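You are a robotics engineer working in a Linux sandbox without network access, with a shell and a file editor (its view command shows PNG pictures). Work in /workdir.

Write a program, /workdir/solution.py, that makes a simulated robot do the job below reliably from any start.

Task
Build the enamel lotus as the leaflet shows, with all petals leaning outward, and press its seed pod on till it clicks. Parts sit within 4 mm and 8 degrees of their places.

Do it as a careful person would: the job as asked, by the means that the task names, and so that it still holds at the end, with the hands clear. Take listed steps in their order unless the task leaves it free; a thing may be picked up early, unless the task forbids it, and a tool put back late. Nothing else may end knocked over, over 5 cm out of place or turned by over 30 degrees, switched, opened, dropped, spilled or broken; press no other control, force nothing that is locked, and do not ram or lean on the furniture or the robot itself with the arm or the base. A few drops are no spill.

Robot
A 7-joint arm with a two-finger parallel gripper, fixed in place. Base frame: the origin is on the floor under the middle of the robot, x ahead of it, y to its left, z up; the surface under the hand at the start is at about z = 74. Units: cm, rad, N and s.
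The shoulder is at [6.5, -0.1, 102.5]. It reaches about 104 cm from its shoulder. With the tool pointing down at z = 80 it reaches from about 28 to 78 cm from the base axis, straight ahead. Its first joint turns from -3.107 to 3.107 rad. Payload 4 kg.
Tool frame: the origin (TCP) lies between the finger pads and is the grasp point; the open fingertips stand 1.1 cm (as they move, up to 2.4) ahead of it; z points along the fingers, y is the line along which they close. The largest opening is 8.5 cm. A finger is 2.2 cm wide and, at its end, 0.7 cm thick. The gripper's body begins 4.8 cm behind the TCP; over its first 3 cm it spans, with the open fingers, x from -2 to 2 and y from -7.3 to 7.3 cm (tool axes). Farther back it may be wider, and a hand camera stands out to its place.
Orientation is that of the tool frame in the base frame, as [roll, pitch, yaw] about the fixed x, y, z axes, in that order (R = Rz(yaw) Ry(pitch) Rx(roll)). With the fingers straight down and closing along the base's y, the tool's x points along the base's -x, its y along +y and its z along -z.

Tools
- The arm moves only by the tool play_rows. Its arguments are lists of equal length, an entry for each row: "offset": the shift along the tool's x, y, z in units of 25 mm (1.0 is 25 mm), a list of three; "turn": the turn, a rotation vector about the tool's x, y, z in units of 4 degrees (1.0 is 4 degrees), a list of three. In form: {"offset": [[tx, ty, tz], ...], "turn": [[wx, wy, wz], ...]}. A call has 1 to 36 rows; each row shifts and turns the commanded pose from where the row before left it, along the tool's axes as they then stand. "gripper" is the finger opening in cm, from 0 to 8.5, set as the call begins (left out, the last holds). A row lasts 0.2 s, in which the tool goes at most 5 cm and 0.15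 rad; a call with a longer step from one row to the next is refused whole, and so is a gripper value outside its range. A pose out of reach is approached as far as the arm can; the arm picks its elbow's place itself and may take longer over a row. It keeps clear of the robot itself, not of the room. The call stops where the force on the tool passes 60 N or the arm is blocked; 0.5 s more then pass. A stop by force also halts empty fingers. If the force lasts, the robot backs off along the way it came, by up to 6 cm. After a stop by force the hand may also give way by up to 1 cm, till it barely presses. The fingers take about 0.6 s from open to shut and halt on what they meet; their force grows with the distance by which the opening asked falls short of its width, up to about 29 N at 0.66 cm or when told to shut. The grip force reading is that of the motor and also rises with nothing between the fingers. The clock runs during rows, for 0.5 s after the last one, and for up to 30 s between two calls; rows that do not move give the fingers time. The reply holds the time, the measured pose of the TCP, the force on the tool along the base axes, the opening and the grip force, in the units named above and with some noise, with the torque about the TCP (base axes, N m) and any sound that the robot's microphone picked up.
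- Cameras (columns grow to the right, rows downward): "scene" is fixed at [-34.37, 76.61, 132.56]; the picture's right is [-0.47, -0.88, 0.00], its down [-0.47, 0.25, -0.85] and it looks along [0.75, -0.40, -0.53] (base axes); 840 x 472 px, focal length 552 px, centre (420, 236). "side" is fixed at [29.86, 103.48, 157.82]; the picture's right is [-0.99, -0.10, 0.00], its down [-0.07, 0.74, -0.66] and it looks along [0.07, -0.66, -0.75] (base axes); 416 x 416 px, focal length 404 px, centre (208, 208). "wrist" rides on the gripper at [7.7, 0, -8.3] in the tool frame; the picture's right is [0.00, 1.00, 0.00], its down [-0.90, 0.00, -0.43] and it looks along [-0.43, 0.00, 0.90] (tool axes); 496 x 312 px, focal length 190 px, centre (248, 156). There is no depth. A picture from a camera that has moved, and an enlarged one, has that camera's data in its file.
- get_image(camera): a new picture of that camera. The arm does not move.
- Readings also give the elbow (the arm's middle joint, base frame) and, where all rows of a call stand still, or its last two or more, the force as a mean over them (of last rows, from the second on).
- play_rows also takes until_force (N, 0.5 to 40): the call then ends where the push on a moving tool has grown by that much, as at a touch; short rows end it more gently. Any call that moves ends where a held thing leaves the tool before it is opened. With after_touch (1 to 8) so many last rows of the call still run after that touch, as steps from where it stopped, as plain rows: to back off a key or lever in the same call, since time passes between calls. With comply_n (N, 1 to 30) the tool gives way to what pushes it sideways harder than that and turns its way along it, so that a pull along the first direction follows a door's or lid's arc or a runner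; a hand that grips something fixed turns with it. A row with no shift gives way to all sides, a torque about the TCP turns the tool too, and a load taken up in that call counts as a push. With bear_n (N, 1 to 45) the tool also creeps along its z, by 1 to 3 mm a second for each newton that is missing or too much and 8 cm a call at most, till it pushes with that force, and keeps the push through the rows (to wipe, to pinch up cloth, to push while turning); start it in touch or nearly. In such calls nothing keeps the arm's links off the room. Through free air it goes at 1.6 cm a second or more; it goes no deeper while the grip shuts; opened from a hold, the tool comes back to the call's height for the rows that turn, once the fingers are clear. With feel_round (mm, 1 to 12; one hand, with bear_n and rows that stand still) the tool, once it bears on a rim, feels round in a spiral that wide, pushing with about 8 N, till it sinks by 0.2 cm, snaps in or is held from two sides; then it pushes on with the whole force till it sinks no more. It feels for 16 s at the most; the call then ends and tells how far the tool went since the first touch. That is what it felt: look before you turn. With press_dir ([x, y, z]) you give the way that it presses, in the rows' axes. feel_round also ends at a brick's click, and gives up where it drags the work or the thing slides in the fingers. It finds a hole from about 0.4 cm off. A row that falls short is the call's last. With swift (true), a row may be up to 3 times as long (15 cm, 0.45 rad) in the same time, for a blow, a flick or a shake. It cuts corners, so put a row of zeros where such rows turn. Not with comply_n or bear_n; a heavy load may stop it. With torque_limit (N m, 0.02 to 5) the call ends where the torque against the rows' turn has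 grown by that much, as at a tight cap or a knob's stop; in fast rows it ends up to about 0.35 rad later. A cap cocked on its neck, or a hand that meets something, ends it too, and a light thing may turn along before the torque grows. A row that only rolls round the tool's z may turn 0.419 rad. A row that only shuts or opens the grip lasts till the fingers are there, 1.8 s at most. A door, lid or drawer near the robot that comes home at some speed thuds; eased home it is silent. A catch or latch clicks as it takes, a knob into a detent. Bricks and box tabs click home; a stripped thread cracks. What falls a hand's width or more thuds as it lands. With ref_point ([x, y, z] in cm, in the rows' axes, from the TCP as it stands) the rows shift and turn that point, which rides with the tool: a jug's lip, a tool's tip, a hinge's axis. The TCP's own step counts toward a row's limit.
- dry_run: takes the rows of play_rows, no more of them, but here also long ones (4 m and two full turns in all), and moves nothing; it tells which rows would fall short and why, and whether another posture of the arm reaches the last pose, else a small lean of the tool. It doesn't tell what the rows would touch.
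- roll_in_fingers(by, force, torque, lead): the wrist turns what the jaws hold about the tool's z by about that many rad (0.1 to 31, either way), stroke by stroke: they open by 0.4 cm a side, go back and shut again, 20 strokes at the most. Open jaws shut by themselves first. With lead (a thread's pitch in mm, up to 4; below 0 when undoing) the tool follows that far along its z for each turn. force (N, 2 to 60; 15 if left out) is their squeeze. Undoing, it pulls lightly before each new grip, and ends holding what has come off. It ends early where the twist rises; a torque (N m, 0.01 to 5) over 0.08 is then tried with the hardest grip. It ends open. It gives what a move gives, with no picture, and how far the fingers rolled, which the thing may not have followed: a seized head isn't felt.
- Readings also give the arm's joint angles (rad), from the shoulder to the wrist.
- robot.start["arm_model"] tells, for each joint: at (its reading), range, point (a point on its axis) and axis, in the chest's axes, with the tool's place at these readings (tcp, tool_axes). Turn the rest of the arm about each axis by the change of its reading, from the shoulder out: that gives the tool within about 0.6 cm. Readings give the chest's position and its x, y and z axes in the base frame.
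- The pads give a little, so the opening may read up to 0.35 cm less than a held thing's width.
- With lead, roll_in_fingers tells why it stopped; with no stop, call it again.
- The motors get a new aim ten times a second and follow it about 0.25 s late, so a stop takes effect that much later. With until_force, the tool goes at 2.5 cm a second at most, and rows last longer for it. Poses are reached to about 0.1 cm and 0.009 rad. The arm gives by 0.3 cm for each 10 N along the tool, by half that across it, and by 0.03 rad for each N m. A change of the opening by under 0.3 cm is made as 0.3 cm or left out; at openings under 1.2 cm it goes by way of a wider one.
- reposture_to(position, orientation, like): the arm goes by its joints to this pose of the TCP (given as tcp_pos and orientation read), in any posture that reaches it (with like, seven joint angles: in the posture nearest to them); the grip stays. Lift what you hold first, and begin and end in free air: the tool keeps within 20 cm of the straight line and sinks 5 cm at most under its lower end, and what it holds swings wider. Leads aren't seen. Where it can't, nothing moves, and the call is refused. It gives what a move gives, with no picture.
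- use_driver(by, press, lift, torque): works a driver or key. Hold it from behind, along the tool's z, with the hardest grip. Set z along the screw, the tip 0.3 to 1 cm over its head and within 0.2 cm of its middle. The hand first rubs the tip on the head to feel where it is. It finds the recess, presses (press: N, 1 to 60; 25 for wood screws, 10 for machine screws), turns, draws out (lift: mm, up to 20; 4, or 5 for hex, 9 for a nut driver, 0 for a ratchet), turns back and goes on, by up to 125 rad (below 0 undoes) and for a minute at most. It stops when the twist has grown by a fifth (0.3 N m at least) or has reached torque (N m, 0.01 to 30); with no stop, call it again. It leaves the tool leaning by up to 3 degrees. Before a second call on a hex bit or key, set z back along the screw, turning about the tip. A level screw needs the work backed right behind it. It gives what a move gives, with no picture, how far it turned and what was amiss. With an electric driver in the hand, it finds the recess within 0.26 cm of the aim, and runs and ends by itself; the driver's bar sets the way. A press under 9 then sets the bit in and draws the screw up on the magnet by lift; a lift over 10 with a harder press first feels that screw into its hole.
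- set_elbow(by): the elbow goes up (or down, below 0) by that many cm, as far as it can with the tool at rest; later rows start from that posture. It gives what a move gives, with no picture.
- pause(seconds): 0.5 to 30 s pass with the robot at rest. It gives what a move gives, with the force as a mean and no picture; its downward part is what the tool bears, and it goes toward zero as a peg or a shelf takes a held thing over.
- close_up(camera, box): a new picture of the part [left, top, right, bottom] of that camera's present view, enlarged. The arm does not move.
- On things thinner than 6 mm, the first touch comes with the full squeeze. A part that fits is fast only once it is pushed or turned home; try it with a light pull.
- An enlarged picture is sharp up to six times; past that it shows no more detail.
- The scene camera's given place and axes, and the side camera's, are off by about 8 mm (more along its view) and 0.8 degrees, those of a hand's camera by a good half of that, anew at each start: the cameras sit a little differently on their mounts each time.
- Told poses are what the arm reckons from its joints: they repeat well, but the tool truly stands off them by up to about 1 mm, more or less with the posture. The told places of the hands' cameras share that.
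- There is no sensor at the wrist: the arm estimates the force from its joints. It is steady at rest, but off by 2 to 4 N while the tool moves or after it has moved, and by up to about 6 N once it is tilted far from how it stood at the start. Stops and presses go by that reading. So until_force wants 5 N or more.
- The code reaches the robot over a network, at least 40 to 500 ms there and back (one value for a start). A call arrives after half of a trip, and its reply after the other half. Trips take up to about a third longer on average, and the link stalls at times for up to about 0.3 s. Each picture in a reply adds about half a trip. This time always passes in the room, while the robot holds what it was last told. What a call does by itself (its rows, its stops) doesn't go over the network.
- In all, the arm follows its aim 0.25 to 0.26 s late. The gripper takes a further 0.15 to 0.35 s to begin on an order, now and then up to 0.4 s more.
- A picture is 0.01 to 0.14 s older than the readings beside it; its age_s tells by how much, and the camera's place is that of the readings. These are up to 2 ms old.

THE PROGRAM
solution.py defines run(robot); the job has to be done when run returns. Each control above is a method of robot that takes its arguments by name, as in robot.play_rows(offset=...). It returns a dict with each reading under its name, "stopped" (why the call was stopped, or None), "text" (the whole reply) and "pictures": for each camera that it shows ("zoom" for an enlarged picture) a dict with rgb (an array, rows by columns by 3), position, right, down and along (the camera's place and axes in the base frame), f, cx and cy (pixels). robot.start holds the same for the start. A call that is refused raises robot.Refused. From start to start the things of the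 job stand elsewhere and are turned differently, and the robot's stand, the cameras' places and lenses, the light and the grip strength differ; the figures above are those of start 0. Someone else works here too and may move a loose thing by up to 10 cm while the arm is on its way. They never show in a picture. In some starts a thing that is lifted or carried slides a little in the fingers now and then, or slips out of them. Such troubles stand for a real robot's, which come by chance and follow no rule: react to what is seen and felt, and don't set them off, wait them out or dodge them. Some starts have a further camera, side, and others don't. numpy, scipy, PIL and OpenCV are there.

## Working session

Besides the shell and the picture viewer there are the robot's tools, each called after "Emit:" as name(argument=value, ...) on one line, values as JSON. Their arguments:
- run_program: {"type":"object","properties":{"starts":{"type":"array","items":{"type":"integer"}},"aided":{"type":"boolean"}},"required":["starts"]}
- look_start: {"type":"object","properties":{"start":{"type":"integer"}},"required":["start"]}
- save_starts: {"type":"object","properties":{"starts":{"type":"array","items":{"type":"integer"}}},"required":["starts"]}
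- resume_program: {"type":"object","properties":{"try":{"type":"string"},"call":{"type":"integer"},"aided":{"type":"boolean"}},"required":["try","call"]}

Start 0 reads:
time_s: 0.0
tcp_pos: [16.26, 39.78, 107.28]
orientation: [3.142, -0.002, -3.14]
contact_force: [0.0, 0.0, 0.0]
moment: [0.0, 0.0, 0.0]
grip_width: 8.53
grip_force: 0.1
joint angles: [1.318, 0.241, 0.005, 1.492, -0.002, 1.408, 1.831]
elbow: [9.0, 9.61, 143.28]
chest position: [0.01, 0.02, 102.48]
chest axes: [[1.0, 0.0, 0.0], [0.0, 1.0, 0.0], [0.0, 0.0, 1.0]]
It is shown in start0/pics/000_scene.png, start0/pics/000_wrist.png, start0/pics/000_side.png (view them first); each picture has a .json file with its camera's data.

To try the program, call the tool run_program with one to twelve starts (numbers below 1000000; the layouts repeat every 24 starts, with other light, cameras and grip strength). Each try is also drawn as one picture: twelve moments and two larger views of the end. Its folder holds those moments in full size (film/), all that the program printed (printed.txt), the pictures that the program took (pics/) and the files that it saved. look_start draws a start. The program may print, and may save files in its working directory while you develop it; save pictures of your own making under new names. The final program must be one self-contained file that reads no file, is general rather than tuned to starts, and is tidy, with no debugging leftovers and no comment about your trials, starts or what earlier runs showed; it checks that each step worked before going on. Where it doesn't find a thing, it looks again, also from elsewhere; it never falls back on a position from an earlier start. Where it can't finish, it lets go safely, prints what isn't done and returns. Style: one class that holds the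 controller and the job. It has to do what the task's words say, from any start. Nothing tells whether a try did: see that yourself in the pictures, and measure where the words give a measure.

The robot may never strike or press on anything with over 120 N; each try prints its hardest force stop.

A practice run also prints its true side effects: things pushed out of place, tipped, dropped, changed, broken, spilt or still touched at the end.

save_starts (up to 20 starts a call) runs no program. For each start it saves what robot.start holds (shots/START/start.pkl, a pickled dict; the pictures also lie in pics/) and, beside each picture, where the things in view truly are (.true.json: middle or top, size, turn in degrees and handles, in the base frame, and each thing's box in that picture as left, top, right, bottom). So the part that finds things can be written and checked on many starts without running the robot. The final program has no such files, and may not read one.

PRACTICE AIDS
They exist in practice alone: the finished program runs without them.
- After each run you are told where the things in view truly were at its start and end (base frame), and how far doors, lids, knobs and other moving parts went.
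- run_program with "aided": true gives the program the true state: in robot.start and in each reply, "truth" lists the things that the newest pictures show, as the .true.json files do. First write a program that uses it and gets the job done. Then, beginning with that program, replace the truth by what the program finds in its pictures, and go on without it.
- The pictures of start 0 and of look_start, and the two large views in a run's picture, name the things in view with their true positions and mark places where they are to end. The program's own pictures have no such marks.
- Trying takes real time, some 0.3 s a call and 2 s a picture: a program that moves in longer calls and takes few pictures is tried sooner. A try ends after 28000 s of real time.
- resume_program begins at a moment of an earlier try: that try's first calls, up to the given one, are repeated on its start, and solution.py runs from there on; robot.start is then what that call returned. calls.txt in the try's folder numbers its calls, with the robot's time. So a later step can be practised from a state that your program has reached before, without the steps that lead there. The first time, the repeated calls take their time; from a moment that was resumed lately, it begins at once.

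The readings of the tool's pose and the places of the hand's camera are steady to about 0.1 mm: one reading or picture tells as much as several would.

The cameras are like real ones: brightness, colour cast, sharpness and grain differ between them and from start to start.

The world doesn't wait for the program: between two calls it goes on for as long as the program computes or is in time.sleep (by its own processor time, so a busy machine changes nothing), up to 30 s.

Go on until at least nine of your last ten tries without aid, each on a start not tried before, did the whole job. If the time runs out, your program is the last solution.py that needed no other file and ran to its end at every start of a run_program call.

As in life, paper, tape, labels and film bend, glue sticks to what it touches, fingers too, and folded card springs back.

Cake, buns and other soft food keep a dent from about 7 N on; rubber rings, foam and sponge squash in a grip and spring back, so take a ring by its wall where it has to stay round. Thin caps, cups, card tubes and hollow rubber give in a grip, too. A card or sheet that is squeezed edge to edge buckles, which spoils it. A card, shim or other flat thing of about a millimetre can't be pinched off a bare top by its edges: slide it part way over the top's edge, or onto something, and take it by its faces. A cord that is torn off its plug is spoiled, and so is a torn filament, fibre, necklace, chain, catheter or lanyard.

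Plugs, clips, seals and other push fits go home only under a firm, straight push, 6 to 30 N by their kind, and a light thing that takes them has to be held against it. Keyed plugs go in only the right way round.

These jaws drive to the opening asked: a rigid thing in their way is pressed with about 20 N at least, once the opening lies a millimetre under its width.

```bash
cd /workdir; ls -laR . | head -50; for f in start0/pics/*.json; do echo $f; cat $f; echo; done; nproc; free -g; python3 -c "import cv2, scipy, numpy; print(cv2.__version__, scipy.__version__, numpy.__version__)"; pip list 2>/dev/null
```

```text
.:
total 16
drwxr-xr-x  4 agent agent 4096 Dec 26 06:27 .
drwxr-xr-x 22 root  root  4096 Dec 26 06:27 ..
drwxr-xr-x  2 agent agent 4096 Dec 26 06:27 pics
drwxr-xr-x  3 agent agent 4096 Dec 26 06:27 start0

./pics:
total 8
drwxr-xr-x 2 agent agent 4096 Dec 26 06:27 .
drwxr-xr-x 4 agent agent 4096 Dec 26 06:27 ..

./start0:
total 12
drwxr-xr-x 3 agent agent 4096 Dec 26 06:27 .
drwxr-xr-x 4 agent agent 4096 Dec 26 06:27 ..
drwxr-xr-x 2 agent agent 4096 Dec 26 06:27 pics

./start0/pics:
total 1180
drwxr-xr-x 2 agent agent   4096 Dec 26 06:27 .
drwxr-xr-x 3 agent agent   4096 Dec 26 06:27 ..
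-rw-r--r-- 1 agent agent    197 Jan  1  1970 000_scene.json
-rw-r--r-- 1 agent agent 641451 Jan  1  1970 000_scene.png
-rw-r--r-- 1 agent agent    197 Jan  1  1970 000_side.json
-rw-r--r-- 1 agent agent 273085 Jan  1  1970 000_side.png
-rw-r--r-- 1 agent agent    189 Jan  1  1970 000_wrist.json
-rw-r--r-- 1 agent agent 266422 Jan  1  1970 000_wrist.png
start0/pics/000_scene.json
{"position": [-34.37, 76.61, 132.56], "right": [-0.4717, -0.8817, 0.0], "down": [-0.468, 0.2504, -0.8475], "along": [0.7473, -0.3998, -0.5307], "f": 551.6, "cx": 420.0, "cy": 236.0, "age_s": 0.084}
start0/pics/000_side.json
{"position": [29.86, 103.48, 157.82], "right": [-0.995, -0.0995, 0.0], "down": [-0.0743, 0.7432, -0.6649], "along": [0.0661, -0.6617, -0.7469], "f": 403.6, "cx": 208.0, "cy": 208.0, "age_s": 0.086}
start0/pics/000_wrist.json
{"position": [8.63, 39.8, 115.6], "right": [-0.0004, 1.0, -0.0015], "down": [0.903, 0.001, 0.4296], "along": [0.4296, -0.0012, -0.903], "f": 189.5, "cx": 248.0, "cy": 156.0, "age_s": 0.041}
2
               total        used        free      shared  buff/cache   available
Mem:               3           0           3           0           0           3
Swap:              0           0           0
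4.12.0 1.16.1 2.3.5
```

View /workdir/start0/pics/000_scene.png

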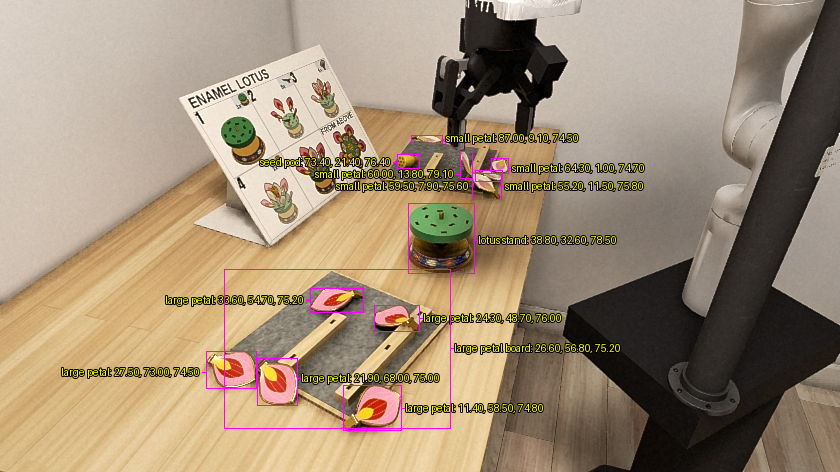

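View /workdir/start0/pics/000_wrist.png

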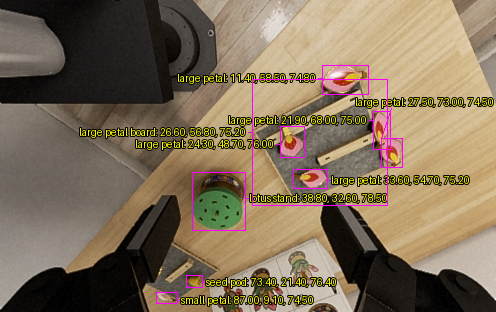

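View /workdir/start0/pics/000_side.png

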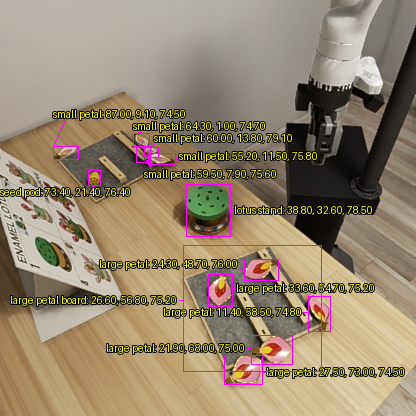

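Emit:
save_starts(starts=[0,1,2,3,4,5,6,7,8,9,10,11,12,13,14,15,16,17,18,19])

```text
shots/0: start.pkl, pics/000_scene.true.json, pics/000_wrist.true.json, pics/000_side.true.json
shots/1: start.pkl, pics/000_scene.true.json, pics/000_wrist.true.json, pics/000_side.true.json
shots/2: start.pkl, pics/000_scene.true.json, pics/000_wrist.true.json, pics/000_side.true.json
shots/3: start.pkl, pics/000_scene.true.json, pics/000_wrist.true.json, pics/000_side.true.json
shots/4: start.pkl, pics/000_scene.true.json, pics/000_wrist.true.json, pics/000_side.true.json
shots/5: start.pkl, pics/000_scene.true.json, pics/000_wrist.true.json, pics/000_side.true.json
shots/6: start.pkl, pics/000_scene.true.json, pics/000_wrist.true.json, pics/000_side.true.json
shots/7: start.pkl, pics/000_scene.true.json, pics/000_wrist.true.json, pics/000_side.true.json
shots/8: start.pkl, pics/000_scene.true.json, pics/000_wrist.true.json, pics/000_side.true.json
shots/9: start.pkl, pics/000_scene.true.json, pics/000_wrist.true.json, pics/000_side.true.json
shots/10: start.pkl, pics/000_scene.true.json, pics/000_wrist.true.json, pics/000_side.true.json
shots/11: start.pkl, pics/000_scene.true.json, pics/000_wrist.true.json, pics/000_side.true.json
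shots/12: start.pkl, pics/000_scene.true.json, pics/000_wrist.true.json, pics/000_side.true.json
shots/13: start.pkl, pics/000_scene.true.json, pics/000_wrist.true.json, pics/000_side.true.json
shots/14: start.pkl, pics/000_scene.true.json, pics/000_wrist.true.json, pics/000_side.true.json
shots/15: start.pkl, pics/000_scene.true.json, pics/000_wrist.true.json, pics/000_side.true.json
shots/16: start.pkl, pics/000_scene.true.json, pics/000_wrist.true.json, pics/000_side.true.json
shots/17: start.pkl, pics/000_scene.true.json, pics/000_wrist.true.json, pics/000_side.true.json
shots/18: start.pkl, pics/000_scene.true.json, pics/000_wrist.true.json, pics/000_side.true.json
shots/19: start.pkl, pics/000_scene.true.json, pics/000_wrist.true.json, pics/000_side.true.json
```

Emit:
look_start(start=1)

```text
time_s: 0.0
tcp_pos: [45.58, -6.1, 106.94]
orientation: [3.142, 0.002, 3.14]
contact_force: [0.0, 0.0, 0.0]
moment: [0.0, 0.0, 0.0]
grip_width: 8.52
grip_force: 0.1
joint angles: [2.066, -0.757, 1.395, 1.562, 0.752, 1.696, 2.522]
elbow: [20.5, -24.5, 133.49]
chest position: [0.01, -0.01, 102.49]
chest axes: [[1.0, 0.0, 0.0], [0.0, 1.0, 0.0], [0.0, 0.0, 1.0]]
pictures: runs/002_start1/pics/000_scene.png, runs/002_start1/pics/000_wrist.png, runs/002_start1/pics/000_side.png
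```

```bash
cd /workdir; ls shots/0 shots/0/pics; cat shots/0/pics/000_scene.true.json; python3 -c "
import pickle
s=pickle.load(open('shots/0/start.pkl','rb'))
for k,v in s.items():
    if k!='pictures': print(k, v)
for k,v in s['pictures'].items(): print(k, {a:(b if a!='rgb' else b.shape) for a,b in v.items()})
"
```

```text
shots/0:
pics
start.pkl

shots/0/pics:
000_scene.json
000_scene.png
000_scene.true.json
000_side.json
000_side.png
000_side.true.json
000_wrist.json
000_wrist.png
000_wrist.true.json
{"time_s": 0.0, "things": [{"name": "lotus stand", "centre": [38.8, 32.6, 78.5], "size": [12.0, 12.0, 9.1], "yaw": 101.0, "tilt": 0, "foot_top_z": [74.0, 83.1], "box": [408, 203, 474, 273]}, {"name": "large petal", "centre": [11.4, 58.5, 74.8], "size": [5.7, 5.3, 6.7], "yaw": -51.0, "tilt": 57, "foot_top_z": [69.8, 79.8], "box": [343, 385, 401, 430]}, {"name": "large petal", "centre": [33.6, 54.7, 75.2], "size": [5.7, 5.3, 6.7], "yaw": 83.0, "tilt": 50, "foot_top_z": [70.9, 79.6], "box": [310, 288, 363, 312]}, {"name": "large petal", "centre": [24.3, 48.7, 76.0], "size": [5.7, 5.3, 6.7], "yaw": 20.0, "tilt": 63, "foot_top_z": [71.8, 80.1], "box": [374, 305, 419, 331]}, {"name": "large petal", "centre": [21.9, 68.0, 75.0], "size": [5.7, 5.3, 6.7], "yaw": -135.0, "tilt": 61, "foot_top_z": [70.1, 80.0], "box": [257, 358, 297, 405]}, {"name": "large petal", "centre": [27.5, 73.0, 74.5], "size": [5.7, 5.3, 6.7], "yaw": -126.0, "tilt": 52, "foot_top_z": [69.6, 79.4], "box": [206, 351, 256, 388]}, {"name": "small petal", "centre": [60.0, 13.8, 79.1], "size": [3.0, 4.2, 8.0], "yaw": 46.0, "tilt": 1, "foot_top_z": [75.1, 83.1], "box": [460, 151, 472, 178]}, {"name": "small petal", "centre": [55.2, 11.5, 75.8], "size": [3.0, 4.2, 8.0], "yaw": 15.0, "tilt": 50, "foot_top_z": [72.1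, 79.6], "box": [472, 173, 501, 199]}, {"name": "small petal", "centre": [64.3, 1.0, 74.7], "size": [3.0, 4.2, 8.0], "yaw": 89.0, "tilt": 71, "foot_top_z": [71.3, 78.0], "box": [491, 158, 508, 173]}, {"name": "small petal", "centre": [59.5, 7.9, 75.6], "size": [3.0, 4.2, 8.0], "yaw": 11.0, "tilt": 91, "foot_top_z": [73.7, 77.5], "box": [475, 170, 502, 181]}, {"name": "small petal", "centre": [87.0, 9.1, 74.5], "size": [3.0, 4.2, 8.0], "yaw": -133.0, "tilt": 70, "foot_top_z": [71.7, 77.3], "box": [411, 135, 442, 143]}, {"name": "seed pod", "centre": [73.4, 21.4, 76.4], "size": [3.2, 3.2, 4.6], "yaw": -140.0, "tilt": 78, "foot_top_z": [73.8, 78.9], "box": [397, 154, 419, 168]}, {"name": "large petal board", "centre": [26.6, 56.8, 75.2], "size": [24.0, 24.0, 2.5], "yaw": -60.0, "tilt": 0, "foot_top_z": [74.0, 76.5], "box": [224, 269, 450, 428]}]}stopped None
text time_s: 0.0
tcp_pos: [16.26, 39.78, 107.28]
orientation: [3.142, -0.002, -3.14]
contact_force: [0.0, 0.0, 0.0]
moment: [0.0, 0.0, 0.0]
grip_width: 8.53
grip_force: 0.1
joint angles: [1.318, 0.241, 0.005, 1.492, -0.002, 1.408, 1.831]
elbow: [9.0, 9.61, 143.28]
chest position: [0.01, 0.02, 102.48]
chest axes: [[1.0, 0.0, 0.0], [0.0, 1.0, 0.0], [0.0, 0.0, 1.0]]
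time_s 0.0
tcp_pos [16.26, 39.78, 107.28]
orientation [3.142, -0.002, -3.14]
contact_force [0.0, 0.0, 0.0]
moment [0.0, 0.0, 0.0]
grip_width 8.53
grip_force 0.1
joint angles [1.318, 0.241, 0.005, 1.492, -0.002, 1.408, 1.831]
elbow [9.0, 9.61, 143.28]
chest position [0.01, 0.02, 102.48]
chest axes [[1.0, 0.0, 0.0], [0.0, 1.0, 0.0], [0.0, 0.0, 1.0]]
arm_model {'at': [1.3179, 0.24155, 0.00541, 1.49173, -0.00227, 1.40918, 1.83068], 'range': [[-3.05433, 3.05433], [-2.19911, 2.19911], [-3.05433, 3.05433], [0.03491, 2.53073], [-3.05433, 3.05433], [-2.04204, 2.04204], [-3.05433, 3.05433]], 'point': [[6.0, 0.0, -12.84], [6.52, -0.13, 0.0], [8.4, 4.58, 20.43], [9.04, 9.61, 40.85], [13.68, 29.66, 37.48], [16.33, 39.77, 35.77], [16.3, 39.77, 19.03]], 'axis': [[0.0, 0.0, 1.0], [-0.9682, 0.2502, 0.0], [-0.0598, -0.2315, -0.971], [-0.9669, 0.2553, -0.0013], [-0.2521, -0.9541, 0.1616], [-0.9668, 0.2556, 0.0009], [0.001, 0.0004, 1.0]], 'slides': [False, False, False, False, False, False, False], 'tcp': [16.28, 39.76, 4.82], 'tool_axes': [[-1.0, -0.0014, 0.001], [-0.0014, 1.0, -0.0004], [-0.001, -0.0004, -1.0]]}
scene {'position': array([-34.37,  76.61, 132.56]), 'right': array([-0.4717, -0.8817,  0.    ]), 'down': array([-0.468 ,  0.2504, -0.8475]), 'along': array([ 0.7473, -0.3998, -0.5307]), 'f': 551.6, 'cx': 420.0, 'cy': 236.0, 'age_s': 0.084, 'rgb': (472, 840, 3)}
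wrist {'position': array([  8.63,  39.8 , 115.6 ]), 'right': array([-4.0e-04,  1.0e+00, -1.5e-03]), 'down': array([0.903 , 0.001 , 0.4296]), 'along': array([ 0.4296, -0.0012, -0.903 ]), 'f': 189.5, 'cx': 248.0, 'cy': 156.0, 'age_s': 0.041, 'rgb': (312, 496, 3)}
side {'position': array([ 29.86, 103.48, 157.82]), 'right': array([-0.995 , -0.0995,  0.    ]), 'down': array([-0.0743,  0.7432, -0.6649]), 'along': array([ 0.0661, -0.6617, -0.7469]), 'f': 403.6, 'cx': 208.0, 'cy': 208.0, 'age_s': 0.086, 'rgb': (416, 416, 3)}
```

View /workdir/runs/002_start1/pics/000_scene.png

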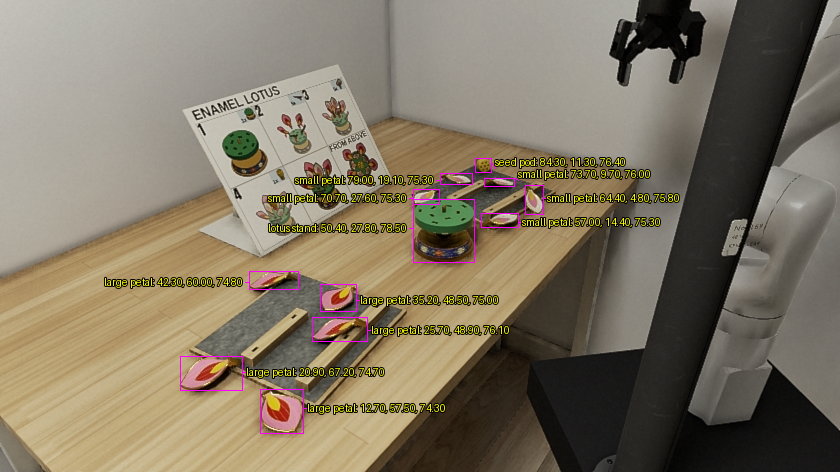

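View /workdir/runs/002_start1/pics/000_wrist.png

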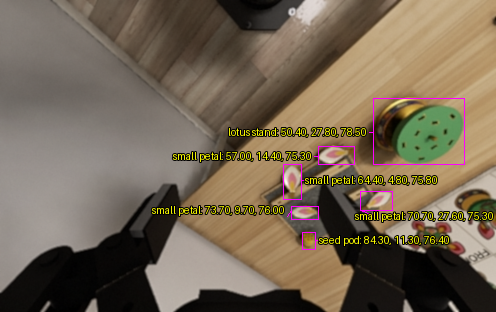

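```bash
cd /workdir; mkdir -p v; cat > montage.py <<'E'
import pickle, numpy as np, cv2, json
for g in range(0,20,6):
    ims=[]
    for i in range(g,min(g+6,20)):
        s=pickle.load(open(f'shots/{i}/start.pkl','rb'))
        im=s['pictures']['scene']['rgb'].copy()
        im=cv2.resize(im,(840,472))
        cv2.putText(im,str(i),(10,30),0,1,(255,0,0),2)
        ims.append(im)
    while len(ims)<6: ims.append(ims[0]*0)
    m=np.vstack([np.hstack(ims[k:k+2]) for k in (0,2,4)])
    cv2.imwrite(f'v/m{g}.png',m[...,::-1])
for i in range(20):
    s=pickle.load(open(f'shots/{i}/start.pkl','rb'))
    print(i, s['tcp_pos'], {k:(v['rgb'].shape, v['f']) for k,v in s['pictures'].items()}, s['pictures']['scene']['position'], s['arm_model']['point'][1], s['chest position'])
E
python3 montage.py
```

```text
0 [16.26, 39.78, 107.28] {'scene': ((472, 840, 3), 551.6), 'wrist': ((312, 496, 3), 189.5), 'side': ((416, 416, 3), 403.6)} [-34.37  76.61 132.56] [6.52, -0.13, 0.0] [0.01, 0.02, 102.48]
1 [45.58, -6.1, 106.94] {'scene': ((472, 840, 3), 551.6), 'wrist': ((312, 496, 3), 189.5), 'side': ((416, 416, 3), 571.5)} [-41.9   47.22 131.58] [6.47, 0.26, 0.0] [0.01, -0.01, 102.49]
2 [11.89, 35.63, 110.94] {'scene': ((472, 840, 3), 555.9), 'wrist': ((312, 496, 3), 189.5), 'side': ((416, 416, 3), 384.1)} [-46.39  63.77 120.15] [6.53, -0.1, 0.0] [-0.01, -0.0, 102.47]
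3 [45.47, 6.83, 108.28] {'scene': ((472, 840, 3), 648.4), 'wrist': ((312, 496, 3), 189.5), 'side': ((416, 416, 3), 406.3)} [-83.85  53.55 125.57] [5.7, -0.45, 0.0] [0.0, -0.0, 102.47]
4 [41.75, -4.22, 108.49] {'scene': ((472, 840, 3), 648.4), 'wrist': ((312, 496, 3), 189.5), 'side': ((416, 416, 3), 354.6)} [  2.53 117.73 142.25] [5.59, 0.35, 0.0] [-0.02, 0.0, 102.47]
5 [47.82, 25.83, 104.87] {'scene': ((472, 840, 3), 611.8), 'wrist': ((312, 496, 3), 189.5), 'side': ((416, 416, 3), 571.5)} [-52.03  33.35 118.34] [6.19, -0.5, 0.0] [0.0, 0.01, 102.48]
6 [29.04, 35.63, 105.03] {'scene': ((472, 840, 3), 648.4), 'wrist': ((312, 496, 3), 189.5), 'side': ((416, 416, 3), 571.5)} [-66.36  49.18 113.94] [6.44, -0.3, 0.0] [-0.01, -0.01, 102.48]
7 [38.59, 23.18, 111.97] {'scene': ((472, 840, 3), 611.3), 'wrist': ((312, 496, 3), 189.5), 'side': ((416, 416, 3), 571.5)} [-55.72  42.38 120.37] [6.26, -0.47, 0.0] [0.0, 0.0, 102.48]
8 [43.18, 32.93, 105.49] {'scene': ((472, 840, 3), 648.4), 'wrist': ((312, 496, 3), 189.5), 'side': ((416, 416, 3), 407.6)} [  3.92  93.43 120.81] [6.35, -0.41, 0.0] [-0.0, 0.0, 102.47]
9 [45.55, 6.71, 103.93] {'scene': ((472, 840, 3), 584.3), 'wrist': ((312, 496, 3), 189.5), 'side': ((416, 416, 3), 571.5)} [-45.5   54.06 126.94] [5.7, -0.44, 0.0] [0.01, -0.01, 102.49]
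10 [45.94, 0.85, 104.92] {'scene': ((472, 840, 3), 553.7), 'wrist': ((312, 496, 3), 189.5), 'side': ((416, 416, 3), 382.2)} [-50.63  59.91 116.95] [5.6, -0.36, 0.0] [0.02, 0.01, 102.47]
11 [45.77, -4.58, 109.4] {'scene': ((472, 840, 3), 648.4), 'wrist': ((312, 496, 3), 189.5), 'side': ((416, 416, 3), 571.5)} [-77.35  81.41 139.63] [6.46, 0.28, 0.0] [-0.01, 0.0, 102.47]
12 [45.89, -3.34, 107.92] {'scene': ((472, 840, 3), 648.4), 'wrist': ((312, 496, 3), 189.5), 'side': ((416, 416, 3), 565.4)} [-102.71  103.64  154.56] [6.45, 0.29, 0.0] [-0.0, -0.01, 102.47]
13 [17.86, 38.78, 101.89] {'scene': ((472, 840, 3), 648.4), 'wrist': ((312, 496, 3), 189.5), 'side': ((416, 416, 3), 425.7)} [-79.44  74.03 127.79] [6.51, -0.16, 0.0] [-0.0, 0.01, 102.49]
14 [33.08, 31.96, 106.04] {'scene': ((472, 840, 3), 648.4), 'wrist': ((312, 496, 3), 189.5), 'side': ((416, 416, 3), 401.5)} [-76.99  25.87 146.79] [6.41, -0.35, 0.0] [-0.0, -0.01, 102.5]
15 [37.09, 27.15, 109.08] {'scene': ((472, 840, 3), 648.4), 'wrist': ((312, 496, 3), 189.5), 'side': ((416, 416, 3), 404.1)} [-86.19  56.95 137.35] [6.3, -0.45, 0.0] [0.0, -0.02, 102.49]
16 [44.24, 12.42, 104.69] {'scene': ((472, 840, 3), 648.4), 'wrist': ((312, 496, 3), 189.5), 'side': ((416, 416, 3), 571.5)} [-49.05  64.57 114.13] [5.77, -0.49, 0.0] [0.01, 0.0, 102.48]
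17 [54.2, -4.09, 101.23] {'scene': ((472, 840, 3), 644.4), 'wrist': ((312, 496, 3), 189.5), 'side': ((416, 416, 3), 571.5)} [-15.47  73.53 116.47] [6.2, -0.5, 0.0] [0.0, -0.02, 102.47]
18 [43.08, 16.05, 104.92] {'scene': ((472, 840, 3), 604.4), 'wrist': ((312, 496, 3), 189.5), 'side': ((416, 416, 3), 571.5)} [-51.32  41.04 124.79] [5.98, -0.54, 0.0] [0.0, 0.0, 102.49]
19 [42.6, -15.63, 106.31] {'scene': ((472, 840, 3), 628.7), 'wrist': ((312, 496, 3), 189.5), 'side': ((416, 416, 3), 411.0)} [-45.01  52.93 120.3 ] [6.09, -0.53, 0.0] [0.02, -0.01, 102.5]
```

View /workdir/v/m0.png

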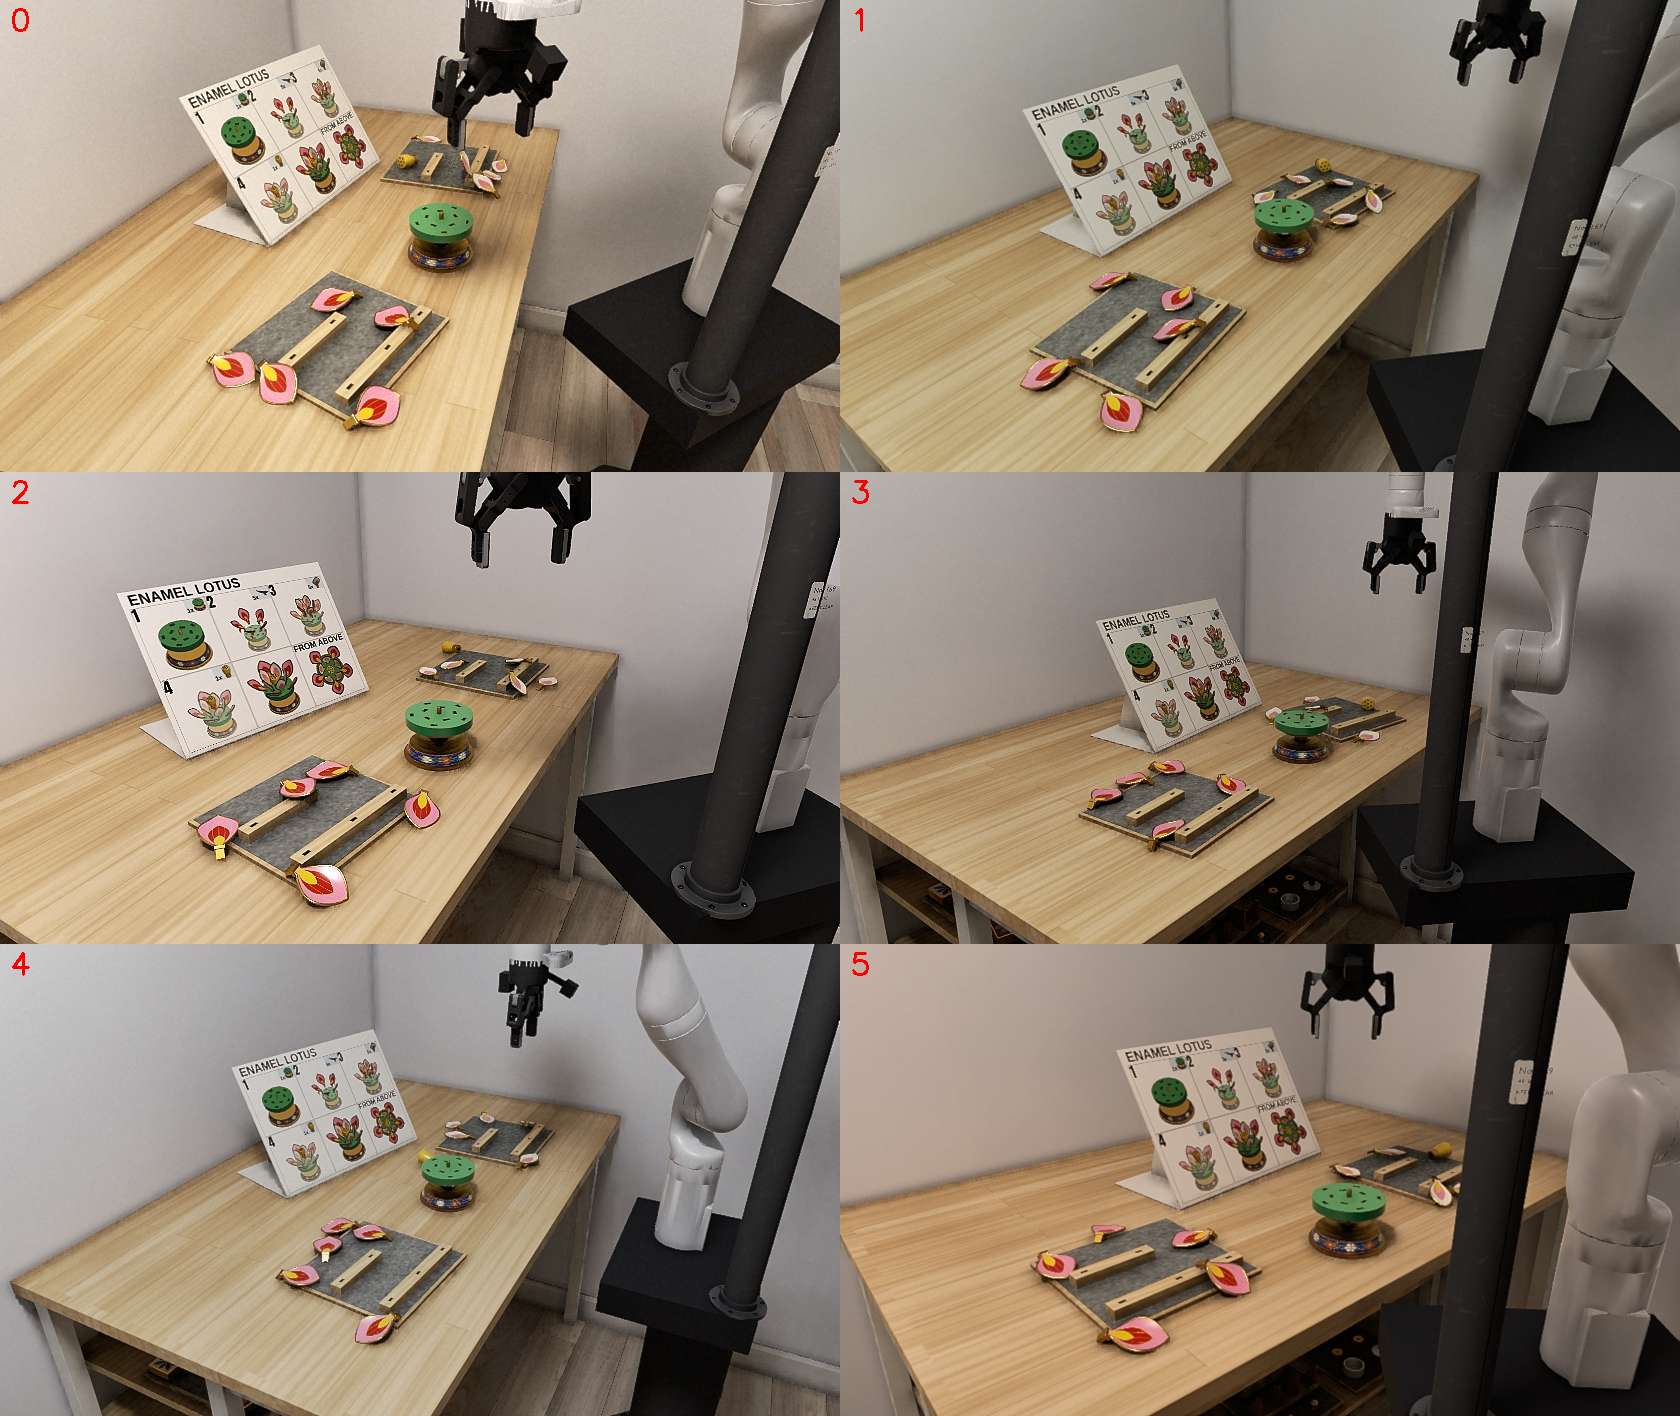

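```bash
cd /workdir; python3 -c "
import json,glob
for i in range(20):
    T={}
    for c in ('scene','side','wrist'):
        for t in json.load(open(f'shots/{i}/pics/000_{c}.true.json'))['things']:
            T[(t['name'],tuple(t['centre']))]=t
    print('---',i)
    for k in sorted(T):
        t=T[k]
        if 'petal' in k[0] and 'board' not in k[0]: continue
        print('  ',t['name'],t['centre'],t['yaw'],t['tilt'],t['size'])
    for n in ('large petal','small petal'):
        print('  ',n,[(round(T[k]['centre'][0]),round(T[k]['centre'][1]),T[k]['centre'][2],T[k]['tilt']) for k in T if k[0]==n])
"
cat > solution.py <<'E'
import numpy as np
def run(robot):
    r=robot.close_up(camera='scene', box=[170,35,390,255])
    print(r['text'])
    r=robot.close_up(camera='scene', box=[385,190,495,280])
    r=robot.close_up(camera='scene', box=[195,335,335,420])
    r=robot.close_up(camera='scene', box=[300,275,440,345])
    r=robot.close_up(camera='scene', box=[380,125,520,205])
    r=robot.close_up(camera='scene', box=[300,360,440,440])
    r=robot.close_up(camera='scene', box=[290,110,380,200])
    r=robot.close_up(camera='scene', box=[230,60,360,150])
E
```

```text
--- 0
   large petal board [26.6, 56.8, 75.2] -60.0 0 [24.0, 24.0, 2.5]
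   lotus stand [38.8, 32.6, 78.5] 101.0 0 [12.0, 12.0, 9.1]
   seed pod [73.4, 21.4, 76.4] -140.0 78 [3.2, 3.2, 4.6]
   large petal [(11, 58, 74.8, 57), (34, 55, 75.2, 50), (24, 49, 76.0, 63), (22, 68, 75.0, 61), (28, 73, 74.5, 52)]
   small petal [(60, 14, 79.1, 1), (55, 12, 75.8, 50), (64, 1, 74.7, 71), (60, 8, 75.6, 91), (87, 9, 74.5, 70)]
--- 1
   lotus stand [50.4, 27.8, 78.5] 94.0 0 [12.0, 12.0, 9.1]
   seed pod [84.3, 11.3, 76.4] -60.0 78 [3.2, 3.2, 4.6]
   large petal [(13, 58, 74.3, 50), (26, 49, 76.1, 64), (42, 60, 74.8, 59), (21, 67, 74.7, 58), (35, 48, 75.0, 43)]
   small petal [(57, 14, 75.3, 68), (71, 28, 75.3, 71), (64, 5, 75.8, 95), (74, 10, 76.0, 84), (79, 19, 75.3, 68)]
--- 2
   lotus stand [35.3, 37.4, 78.5] 26.0 0 [12.0, 12.0, 9.1]
   seed pod [85.9, 17.4, 75.8] 116.0 97 [3.2, 3.2, 4.6]
   large petal [(8, 62, 75.0, 61), (20, 45, 74.6, 56), (27, 62, 76.4, 34), (20, 73, 75.0, 43), (32, 56, 75.2, 50)]
   small petal [(58, 12, 76.4, 97), (59, 4, 74.5, 70), (71, 6, 76.1, 85), (71, 28, 75.4, 70), (75, 21, 75.4, 70)]
--- 3
   lotus stand [42.1, 26.5, 78.5] 57.0 0 [12.0, 12.0, 9.1]
   seed pod [68.7, 3.6, 76.4] -18.0 79 [3.2, 3.2, 4.6]
   small petal board [63.8, 12.9, 75.2] -57.0 0 [24.0, 24.0, 2.5]
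   large petal [(34, 55, 75.0, 43), (22, 66, 75.2, 50), (25, 44, 75.2, 50), (8, 55, 75.2, 45), (30, 60, 74.7, 58)]
   small petal [(65, 29, 75.2, 61), (62, 22, 76.2, 85), (49, 10, 74.6, 71), (78, 16, 74.5, 70), (66, 18, 76.1, 85)]
--- 4
   lotus stand [52.9, 6.4, 78.5] 67.0 0 [12.0, 12.0, 9.1]
   seed pod [63.9, -6.8, 75.5] -98.0 78 [3.2, 3.2, 4.6]
   small petal board [54.5, -27.0, 75.2] -90.0 0 [24.0, 24.0, 2.5]
   large petal [(44, 50, 74.7, 58), (59, 28, 75.2, 50), (64, 46, 75.0, 43), (66, 28, 74.7, 58), (64, 36, 75.2, 50)]
   small petal [(63, -23, 75.4, 70), (62, -38, 75.3, 68), (50, -39, 75.3, 87), (68, -30, 74.9, 81), (43, -17, 75.3, 68)]
--- 5
   lotus leaflet [66.3, 48.1, 87.3] -37.0 0 [42.0, 19.3, 26.5]
   lotus stand [34.0, 25.0, 78.5] -1.0 0 [12.0, 12.0, 9.1]
   seed pod [73.1, 2.6, 76.4] 95.0 80 [3.2, 3.2, 4.6]
   small petal board [66.1, 9.1, 75.2] -42.0 0 [24.0, 24.0, 2.5]
   large petal [(6, 52, 74.4, 53), (31, 49, 75.0, 43), (19, 43, 75.6, 70), (21, 67, 75.2, 50), (33, 63, 74.7, 58)]
   small petal [(63, 23, 75.3, 68), (52, 7, 76.0, 91), (71, -7, 74.5, 70), (76, 14, 75.3, 68), (55, 2, 75.0, 79)]
--- 6
   lotus leaflet [51.2, 65.6, 87.3] -44.0 0 [42.0, 19.3, 26.5]
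   lotus stand [29.0, 44.4, 78.5] 4.0 0 [12.0, 12.0, 9.1]
   seed pod [52.9, 33.9, 76.4] -80.0 78 [3.2, 3.2, 4.6]
   small petal board [50.1, 26.7, 75.2] -40.0 0 [24.0, 24.0, 2.5]
   large petal [(3, 61, 76.0, 63), (6, 81, 74.7, 58), (11, 69, 75.3, 52), (24, 69, 74.7, 58), (14, 75, 75.0, 43)]
   small petal [(56, 24, 75.4, 70), (47, 12, 74.6, 71), (58, 32, 75.4, 70), (67, 26, 74.6, 71), (51, 40, 75.4, 70)]
--- 7
   lotus stand [35.6, 36.3, 78.5] -104.0 0 [12.0, 12.0, 9.1]
   seed pod [76.3, 12.3, 76.4] 149.0 78 [3.2, 3.2, 4.6]
   large petal [(26, 71, 74.7, 58), (34, 58, 75.0, 43), (20, 55, 75.2, 51), (9, 64, 74.8, 58), (5, 54, 74.4, 52)]
   small petal [(62, -6, 74.5, 70), (60, 1, 75.4, 70), (71, 23, 75.3, 68), (61, 27, 75.0, 80), (70, 4, 75.3, 68)]
--- 8
   large petal board [59.6, 43.4, 75.2] -89.0 0 [24.0, 24.0, 2.5]
   lotus stand [47.2, 14.1, 78.5] 94.0 0 [12.0, 12.0, 9.1]
   seed pod [52.1, -22.4, 76.4] 115.0 80 [3.2, 3.2, 4.6]
   large petal [(71, 48, 75.2, 50), (61, 34, 75.0, 43), (60, 53, 76.5, 35), (46, 44, 74.7, 58), (46, 33, 74.4, 51)]
   small petal [(68, -34, 74.6, 71), (68, -21, 75.4, 70), (72, -17, 74.6, 71), (64, -13, 76.1, 85), (46, -31, 75.1, 61)]
--- 9
   lotus stand [49.2, 34.3, 78.5] -158.0 0 [12.0, 12.0, 9.1]
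   seed pod [81.9, 17.4, 76.4] -151.0 78 [3.2, 3.2, 4.6]
   small petal board [68.2, 15.9, 75.2] -45.0 0 [24.0, 24.0, 2.5]
   large petal [(12, 56, 74.4, 52), (21, 42, 74.4, 51), (33, 72, 74.7, 58), (15, 69, 74.9, 42), (33, 61, 75.2, 50)]
   small petal [(70, 29, 75.4, 70), (59, 9, 75.8, 94), (63, 10, 77.1, 57), (59, 25, 74.9, 81), (53, 15, 75.8, 94)]
--- 10
   lotus stand [37.6, 41.4, 78.5] 156.0 0 [12.0, 12.0, 9.1]
   seed pod [80.1, 10.0, 75.5] -64.0 78 [3.2, 3.2, 4.6]
   small petal board [60.8, 25.1, 75.2] -40.0 0 [24.0, 24.0, 2.5]
   large petal [(1, 63, 75.5, 70), (19, 80, 74.5, 52), (31, 65, 74.7, 58), (7, 58, 75.5, 70), (23, 68, 75.2, 50)]
   small petal [(68, 35, 75.2, 60), (44, 23, 75.4, 88), (67, 15, 75.3, 68), (57, 27, 76.1, 85), (62, 39, 75.3, 71)]
--- 11
   lotus stand [41.9, 43.5, 78.5] -104.0 0 [12.0, 12.0, 9.1]
   seed pod [73.7, 24.2, 76.4] 166.0 78 [3.2, 3.2, 4.6]
   large petal [(8, 68, 75.2, 48), (21, 75, 75.2, 50), (21, 44, 74.3, 50), (25, 60, 75.2, 50), (32, 68, 75.0, 43)]
   small petal [(63, 34, 75.3, 68), (58, 7, 74.5, 70), (68, 14, 75.4, 70), (73, 9, 74.7, 71), (69, 30, 75.4, 70)]
--- 12
   lotus stand [46.8, 32.4, 78.5] 21.0 0 [12.0, 12.0, 9.1]
   seed pod [74.9, 10.1, 76.4] 120.0 78 [3.2, 3.2, 4.6]
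   small petal board [67.7, 15.4, 75.2] -47.0 0 [24.0, 24.0, 2.5]
   large petal [(16, 57, 75.5, 53), (24, 71, 75.0, 43), (34, 66, 74.9, 61), (12, 69, 74.6, 53), (30, 54, 75.2, 51)]
   small petal [(56, 17, 79.1, 1), (70, 20, 75.4, 70), (68, 13, 75.5, 71), (65, 30, 75.2, 59), (75, 24, 75.4, 70)]
--- 13
   large petal board [21.1, 61.9, 75.2] -51.0 0 [24.0, 24.0, 2.5]
   lotus stand [39.6, 41.1, 78.5] -104.0 0 [12.0, 12.0, 9.1]
   seed pod [68.7, 13.3, 76.4] 147.0 78 [3.2, 3.2, 4.6]
   large petal [(7, 61, 75.1, 51), (24, 54, 75.2, 50), (21, 71, 75.3, 52), (33, 57, 75.1, 53), (28, 75, 74.4, 52)]
   small petal [(66, 33, 75.3, 68), (74, 24, 75.4, 70), (65, 0, 74.5, 70), (49, 20, 75.3, 68), (78, 20, 75.3, 68)]
--- 14
   large petal board [27.2, 56.9, 75.2] -45.0 0 [24.0, 24.0, 2.5]
   lotus stand [44.9, 25.5, 78.5] -45.0 0 [12.0, 12.0, 9.1]
   seed pod [71.4, -10.9, 75.5] -133.0 78 [3.2, 3.2, 4.6]
   large petal [(40, 58, 75.0, 43), (10, 60, 74.7, 58), (26, 38, 74.4, 51), (16, 47, 74.3, 50), (24, 66, 75.2, 46)]
   small petal [(69, 28, 75.0, 71), (70, -3, 75.2, 62), (84, 14, 75.3, 68), (76, 22, 75.4, 70), (58, 6, 74.5, 70)]
--- 15
   lotus stand [29.8, 38.3, 78.5] 151.0 0 [12.0, 12.0, 9.1]
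   seed pod [66.5, 24.5, 76.4] 114.0 78 [3.2, 3.2, 4.6]
   small petal board [63.0, 20.5, 75.2] -46.0 0 [24.0, 24.0, 2.5]
   large petal [(5, 59, 74.7, 58), (17, 60, 76.1, 38), (16, 51, 76.2, 22), (35, 64, 75.0, 43), (19, 79, 75.0, 42)]
   small petal [(61, 6, 75.8, 94), (79, 19, 75.3, 59), (62, 34, 75.3, 68), (68, 31, 75.4, 71), (50, 15, 74.8, 77)]
--- 16
   lotus stand [37.2, 35.6, 78.5] -50.0 0 [12.0, 12.0, 9.1]
   seed pod [75.9, 20.4, 76.4] -67.0 78 [3.2, 3.2, 4.6]
   small petal board [64.4, 18.7, 75.2] -41.0 0 [24.0, 24.0, 2.5]
   large petal [(14, 58, 76.6, 43), (23, 55, 75.2, 50), (33, 62, 75.2, 50), (28, 75, 74.7, 58), (17, 48, 74.7, 58)]
   small petal [(72, 30, 74.6, 71), (49, 19, 75.8, 94), (68, 15, 75.4, 70), (62, 4, 75.1, 61), (64, 25, 76.1, 85)]
--- 17
   lotus leaflet [86.2, 14.3, 87.3] -87.0 0 [42.0, 19.3, 26.5]
   lotus stand [53.7, 8.2, 78.5] 45.0 0 [12.0, 12.0, 9.1]
   seed pod [40.2, -26.7, 75.8] 132.0 71 [3.2, 3.2, 4.6]
   small petal board [54.5, -17.0, 75.2] -90.0 0 [24.0, 24.0, 2.5]
   large petal [(49, 55, 75.2, 47), (44, 32, 74.4, 52), (61, 34, 75.0, 61), (61, 55, 75.2, 50), (59, 48, 75.6, 53)]
   small petal [(65, -6, 75.3, 68), (64, -17, 75.4, 70), (54, -33, 74.5, 70), (65, -28, 75.3, 68), (51, -30, 74.6, 71)]
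--- 18
   lotus stand [32.4, 27.1, 78.5] 0.0 0 [12.0, 12.0, 9.1]
   seed pod [67.8, 14.4, 76.4] 38.0 78 [3.2, 3.2, 4.6]
   small petal board [61.2, 15.9, 75.2] -45.0 0 [24.0, 24.0, 2.5]
   large petal [(33, 61, 74.4, 51), (6, 60, 76.0, 63), (13, 47, 76.4, 20), (12, 64, 76.6, 43), (21, 61, 75.3, 51)]
   small petal [(50, 17, 79.1, 1), (63, -2, 74.6, 71), (67, 21, 75.4, 70), (44, 18, 74.6, 71), (54, 6, 76.0, 48)]
--- 19
   lotus stand [48.2, 19.2, 78.5] -45.0 0 [12.0, 12.0, 9.1]
   seed pod [88.4, 7.9, 76.3] -15.0 112 [3.2, 3.2, 4.6]
   large petal [(20, 59, 75.0, 43), (44, 50, 75.2, 51), (36, 41, 74.7, 58), (33, 64, 75.2, 50), (36, 58, 75.2, 50)]
   small petal [(76, 16, 76.0, 84), (74, 23, 75.4, 70), (60, 7, 76.3, 44), (76, 2, 76.1, 85), (70, -5, 74.5, 70)]
```

Emit:
run_program(starts=[0], aided=true)

```text
start 0: the program ran to its end; ended at 2 s after 8 calls; force stops 0; side effects: none; picture: runs/003_start0/film.png
truly, at the start (base frame, cm): lotus stand middle [38.8, 32.6, 78.5], turned 101.0 degrees; large petal middle [11.4, 58.5, 74.8], turned -51.0 degrees; large petal middle [33.6, 54.7, 75.2], turned 83.0 degrees; large petal middle [24.3, 48.7, 76.0], turned 20.0 degrees; large petal middle [21.9, 68.0, 75.0], turned -135.0 degrees; large petal middle [27.5, 73.0, 74.5], turned -126.0 degrees; small petal middle [60.0, 13.8, 79.1], turned 46.0 degrees; small petal middle [55.2, 11.5, 75.8], turned 15.0 degrees; small petal middle [64.3, 1.0, 74.7], turned 89.0 degrees; small petal middle [59.5, 7.9, 75.6], turned 11.0 degrees; small petal middle [87.0, 9.1, 74.5], turned -133.0 degrees; seed pod middle [73.4, 21.4, 76.4], turned -140.0 degrees; large petal board middle [26.6, 56.8, 75.2], turned -60.0 degrees
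truly, at the end (base frame, cm): lotus stand middle [38.8, 32.6, 78.5], turned 101.0 degrees; large petal middle [11.4, 58.5, 74.8], turned -51.0 degrees; large petal middle [33.6, 54.7, 75.2], turned 83.0 degrees; large petal middle [24.3, 48.7, 76.0], turned 20.0 degrees; large petal middle [21.9, 68.0, 75.0], turned -135.0 degrees; large petal middle [27.5, 73.0, 74.5], turned -126.0 degrees; small petal middle [60.0, 13.8, 79.1], turned 46.0 degrees; small petal middle [55.2, 11.5, 75.8], turned 15.0 degrees; small petal middle [64.3, 1.0, 74.7], turned 89.0 degrees; small petal middle [59.5, 7.9, 75.6], turned 11.0 degrees; small petal middle [87.0, 9.1, 74.5], turned -133.0 degrees; seed pod middle [73.4, 21.4, 76.4], turned -140.0 degrees; large petal board middle [26.6, 56.8, 75.2], turned -60.0 degrees
2.15 times; it has an f, cx and cy of its own
```

```bash
cd /workdir; ls -la runs/003_start0 runs/003_start0/pics; cat runs/003_start0/calls.txt; cat runs/003_start0/printed.txt; cat runs/003_start0/pics/*1_zoom.json
```

```text
runs/003_start0:
total 980
drwxr-xr-x 4 agent agent   4096 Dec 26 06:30 .
drwxr-xr-x 4 agent agent   4096 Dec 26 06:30 ..
-rw-r--r-- 1 agent agent    136 Jan  1  1970 calls.txt
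drwxr-xr-x 2 agent agent   4096 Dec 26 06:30 film
-rw-r--r-- 1 agent agent 974726 Jan  1  1970 film.png
drwxr-xr-x 2 agent agent   4096 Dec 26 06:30 pics
-rw-r--r-- 1 agent agent     46 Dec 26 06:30 printed.txt
-rw-r--r-- 1 agent agent    534 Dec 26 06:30 solution.py

runs/003_start0/pics:
total 6184
drwxr-xr-x 2 agent agent   4096 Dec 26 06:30 .
drwxr-xr-x 4 agent agent   4096 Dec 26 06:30 ..
-rw-r--r-- 1 agent agent    197 Jan  1  1970 000_scene.json
-rw-r--r-- 1 agent agent 651317 Jan  1  1970 000_scene.png
-rw-r--r-- 1 agent agent    197 Jan  1  1970 000_side.json
-rw-r--r-- 1 agent agent 261438 Jan  1  1970 000_side.png
-rw-r--r-- 1 agent agent    189 Jan  1  1970 000_wrist.json
-rw-r--r-- 1 agent agent 264786 Jan  1  1970 000_wrist.png
-rw-r--r-- 1 agent agent    198 Jan  1  1970 001_zoom.json
-rw-r--r-- 1 agent agent 655670 Jan  1  1970 001_zoom.png
-rw-r--r-- 1 agent agent    198 Jan  1  1970 002_zoom.json
-rw-r--r-- 1 agent agent 583847 Jan  1  1970 002_zoom.png
-rw-r--r-- 1 agent agent    200 Jan  1  1970 003_zoom.json
-rw-r--r-- 1 agent agent 632249 Jan  1  1970 003_zoom.png
-rw-r--r-- 1 agent agent    199 Jan  1  1970 004_zoom.json
-rw-r--r-- 1 agent agent 616365 Jan  1  1970 004_zoom.png
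-rw-r--r-- 1 agent agent    198 Jan  1  1970 005_zoom.json
-rw-r--r-- 1 agent agent 610235 Jan  1  1970 005_zoom.png
-rw-r--r-- 1 agent agent    199 Jan  1  1970 006_zoom.json
-rw-r--r-- 1 agent agent 610101 Jan  1  1970 006_zoom.png
-rw-r--r-- 1 agent agent    198 Jan  1  1970 007_zoom.json
-rw-r--r-- 1 agent agent 697569 Jan  1  1970 007_zoom.png
-rw-r--r-- 1 agent agent    199 Jan  1  1970 008_zoom.json
-rw-r--r-- 1 agent agent 675039 Jan  1  1970 008_zoom.png
1 0.1 s close_up
2 0.3 s close_up
3 0.5 s close_up
4 0.7 s close_up
5 0.9 s close_up
6 1.1 s close_up
7 1.3 s close_up
8 1.5 s close_up
2.15 times; it has an f, cx and cy of its own
{"position": [-34.37, 76.61, 132.56], "right": [-0.4717, -0.8817, 0.0], "down": [-0.468, 0.2504, -0.8475], "along": [0.7473, -0.3998, -0.5307], "f": 1183.3, "cx": 720.4, "cy": 431.2, "age_s": 0.061}
```

View /workdir/runs/003_start0/pics/001_zoom.png

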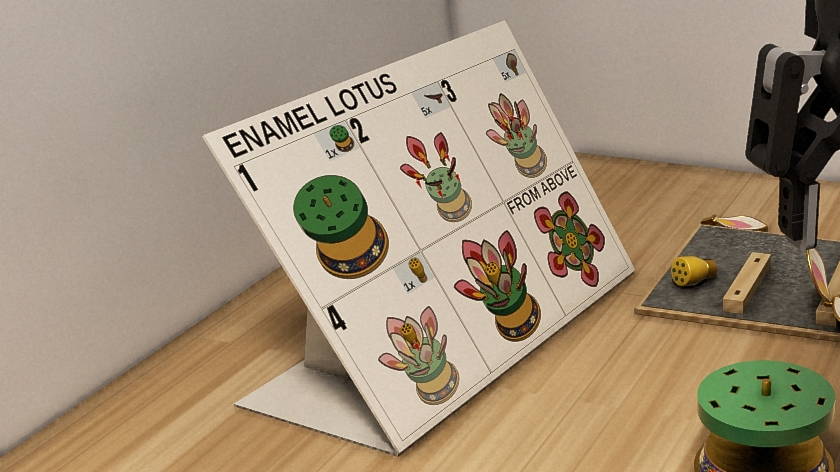

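```bash
cd /workdir; cat > mm.py <<'E'
import sys, cv2, numpy as np
# mm.py out cols width files...
out=sys.argv[1]; cols=int(sys.argv[2]); W=int(sys.argv[3]); fs=sys.argv[4:]
ims=[cv2.imread(f) for f in fs]
ims=[cv2.resize(i,(W,int(i.shape[0]*W/i.shape[1])),interpolation=cv2.INTER_AREA if W<i.shape[1] else cv2.INTER_CUBIC) for i in ims]
H=max(i.shape[0] for i in ims)
ims=[np.pad(i,((0,H-i.shape[0]),(0,0),(0,0))) for i in ims]
for i,f in zip(ims,fs): cv2.putText(i,f.split('/')[-1][:-4],(5,15),0,0.5,(0,255,255),1)
while len(ims)%cols: ims.append(ims[0]*0)
cv2.imwrite(out,np.vstack([np.hstack(ims[k:k+cols]) for k in range(0,len(ims),cols)]))
E
python3 mm.py v/a.png 2 800 runs/003_start0/pics/00[2-6]_zoom.png runs/003_start0/pics/008_zoom.png; python3 -c "
import cv2,glob
for f in sorted(glob.glob('runs/003_start0/pics/*zoom.png')): print(cv2.imread(f).shape)"
```

```text
(472, 840, 3)
(472, 840, 3)
(472, 840, 3)
(472, 840, 3)
(472, 840, 3)
(472, 840, 3)
(472, 840, 3)
(472, 840, 3)
```

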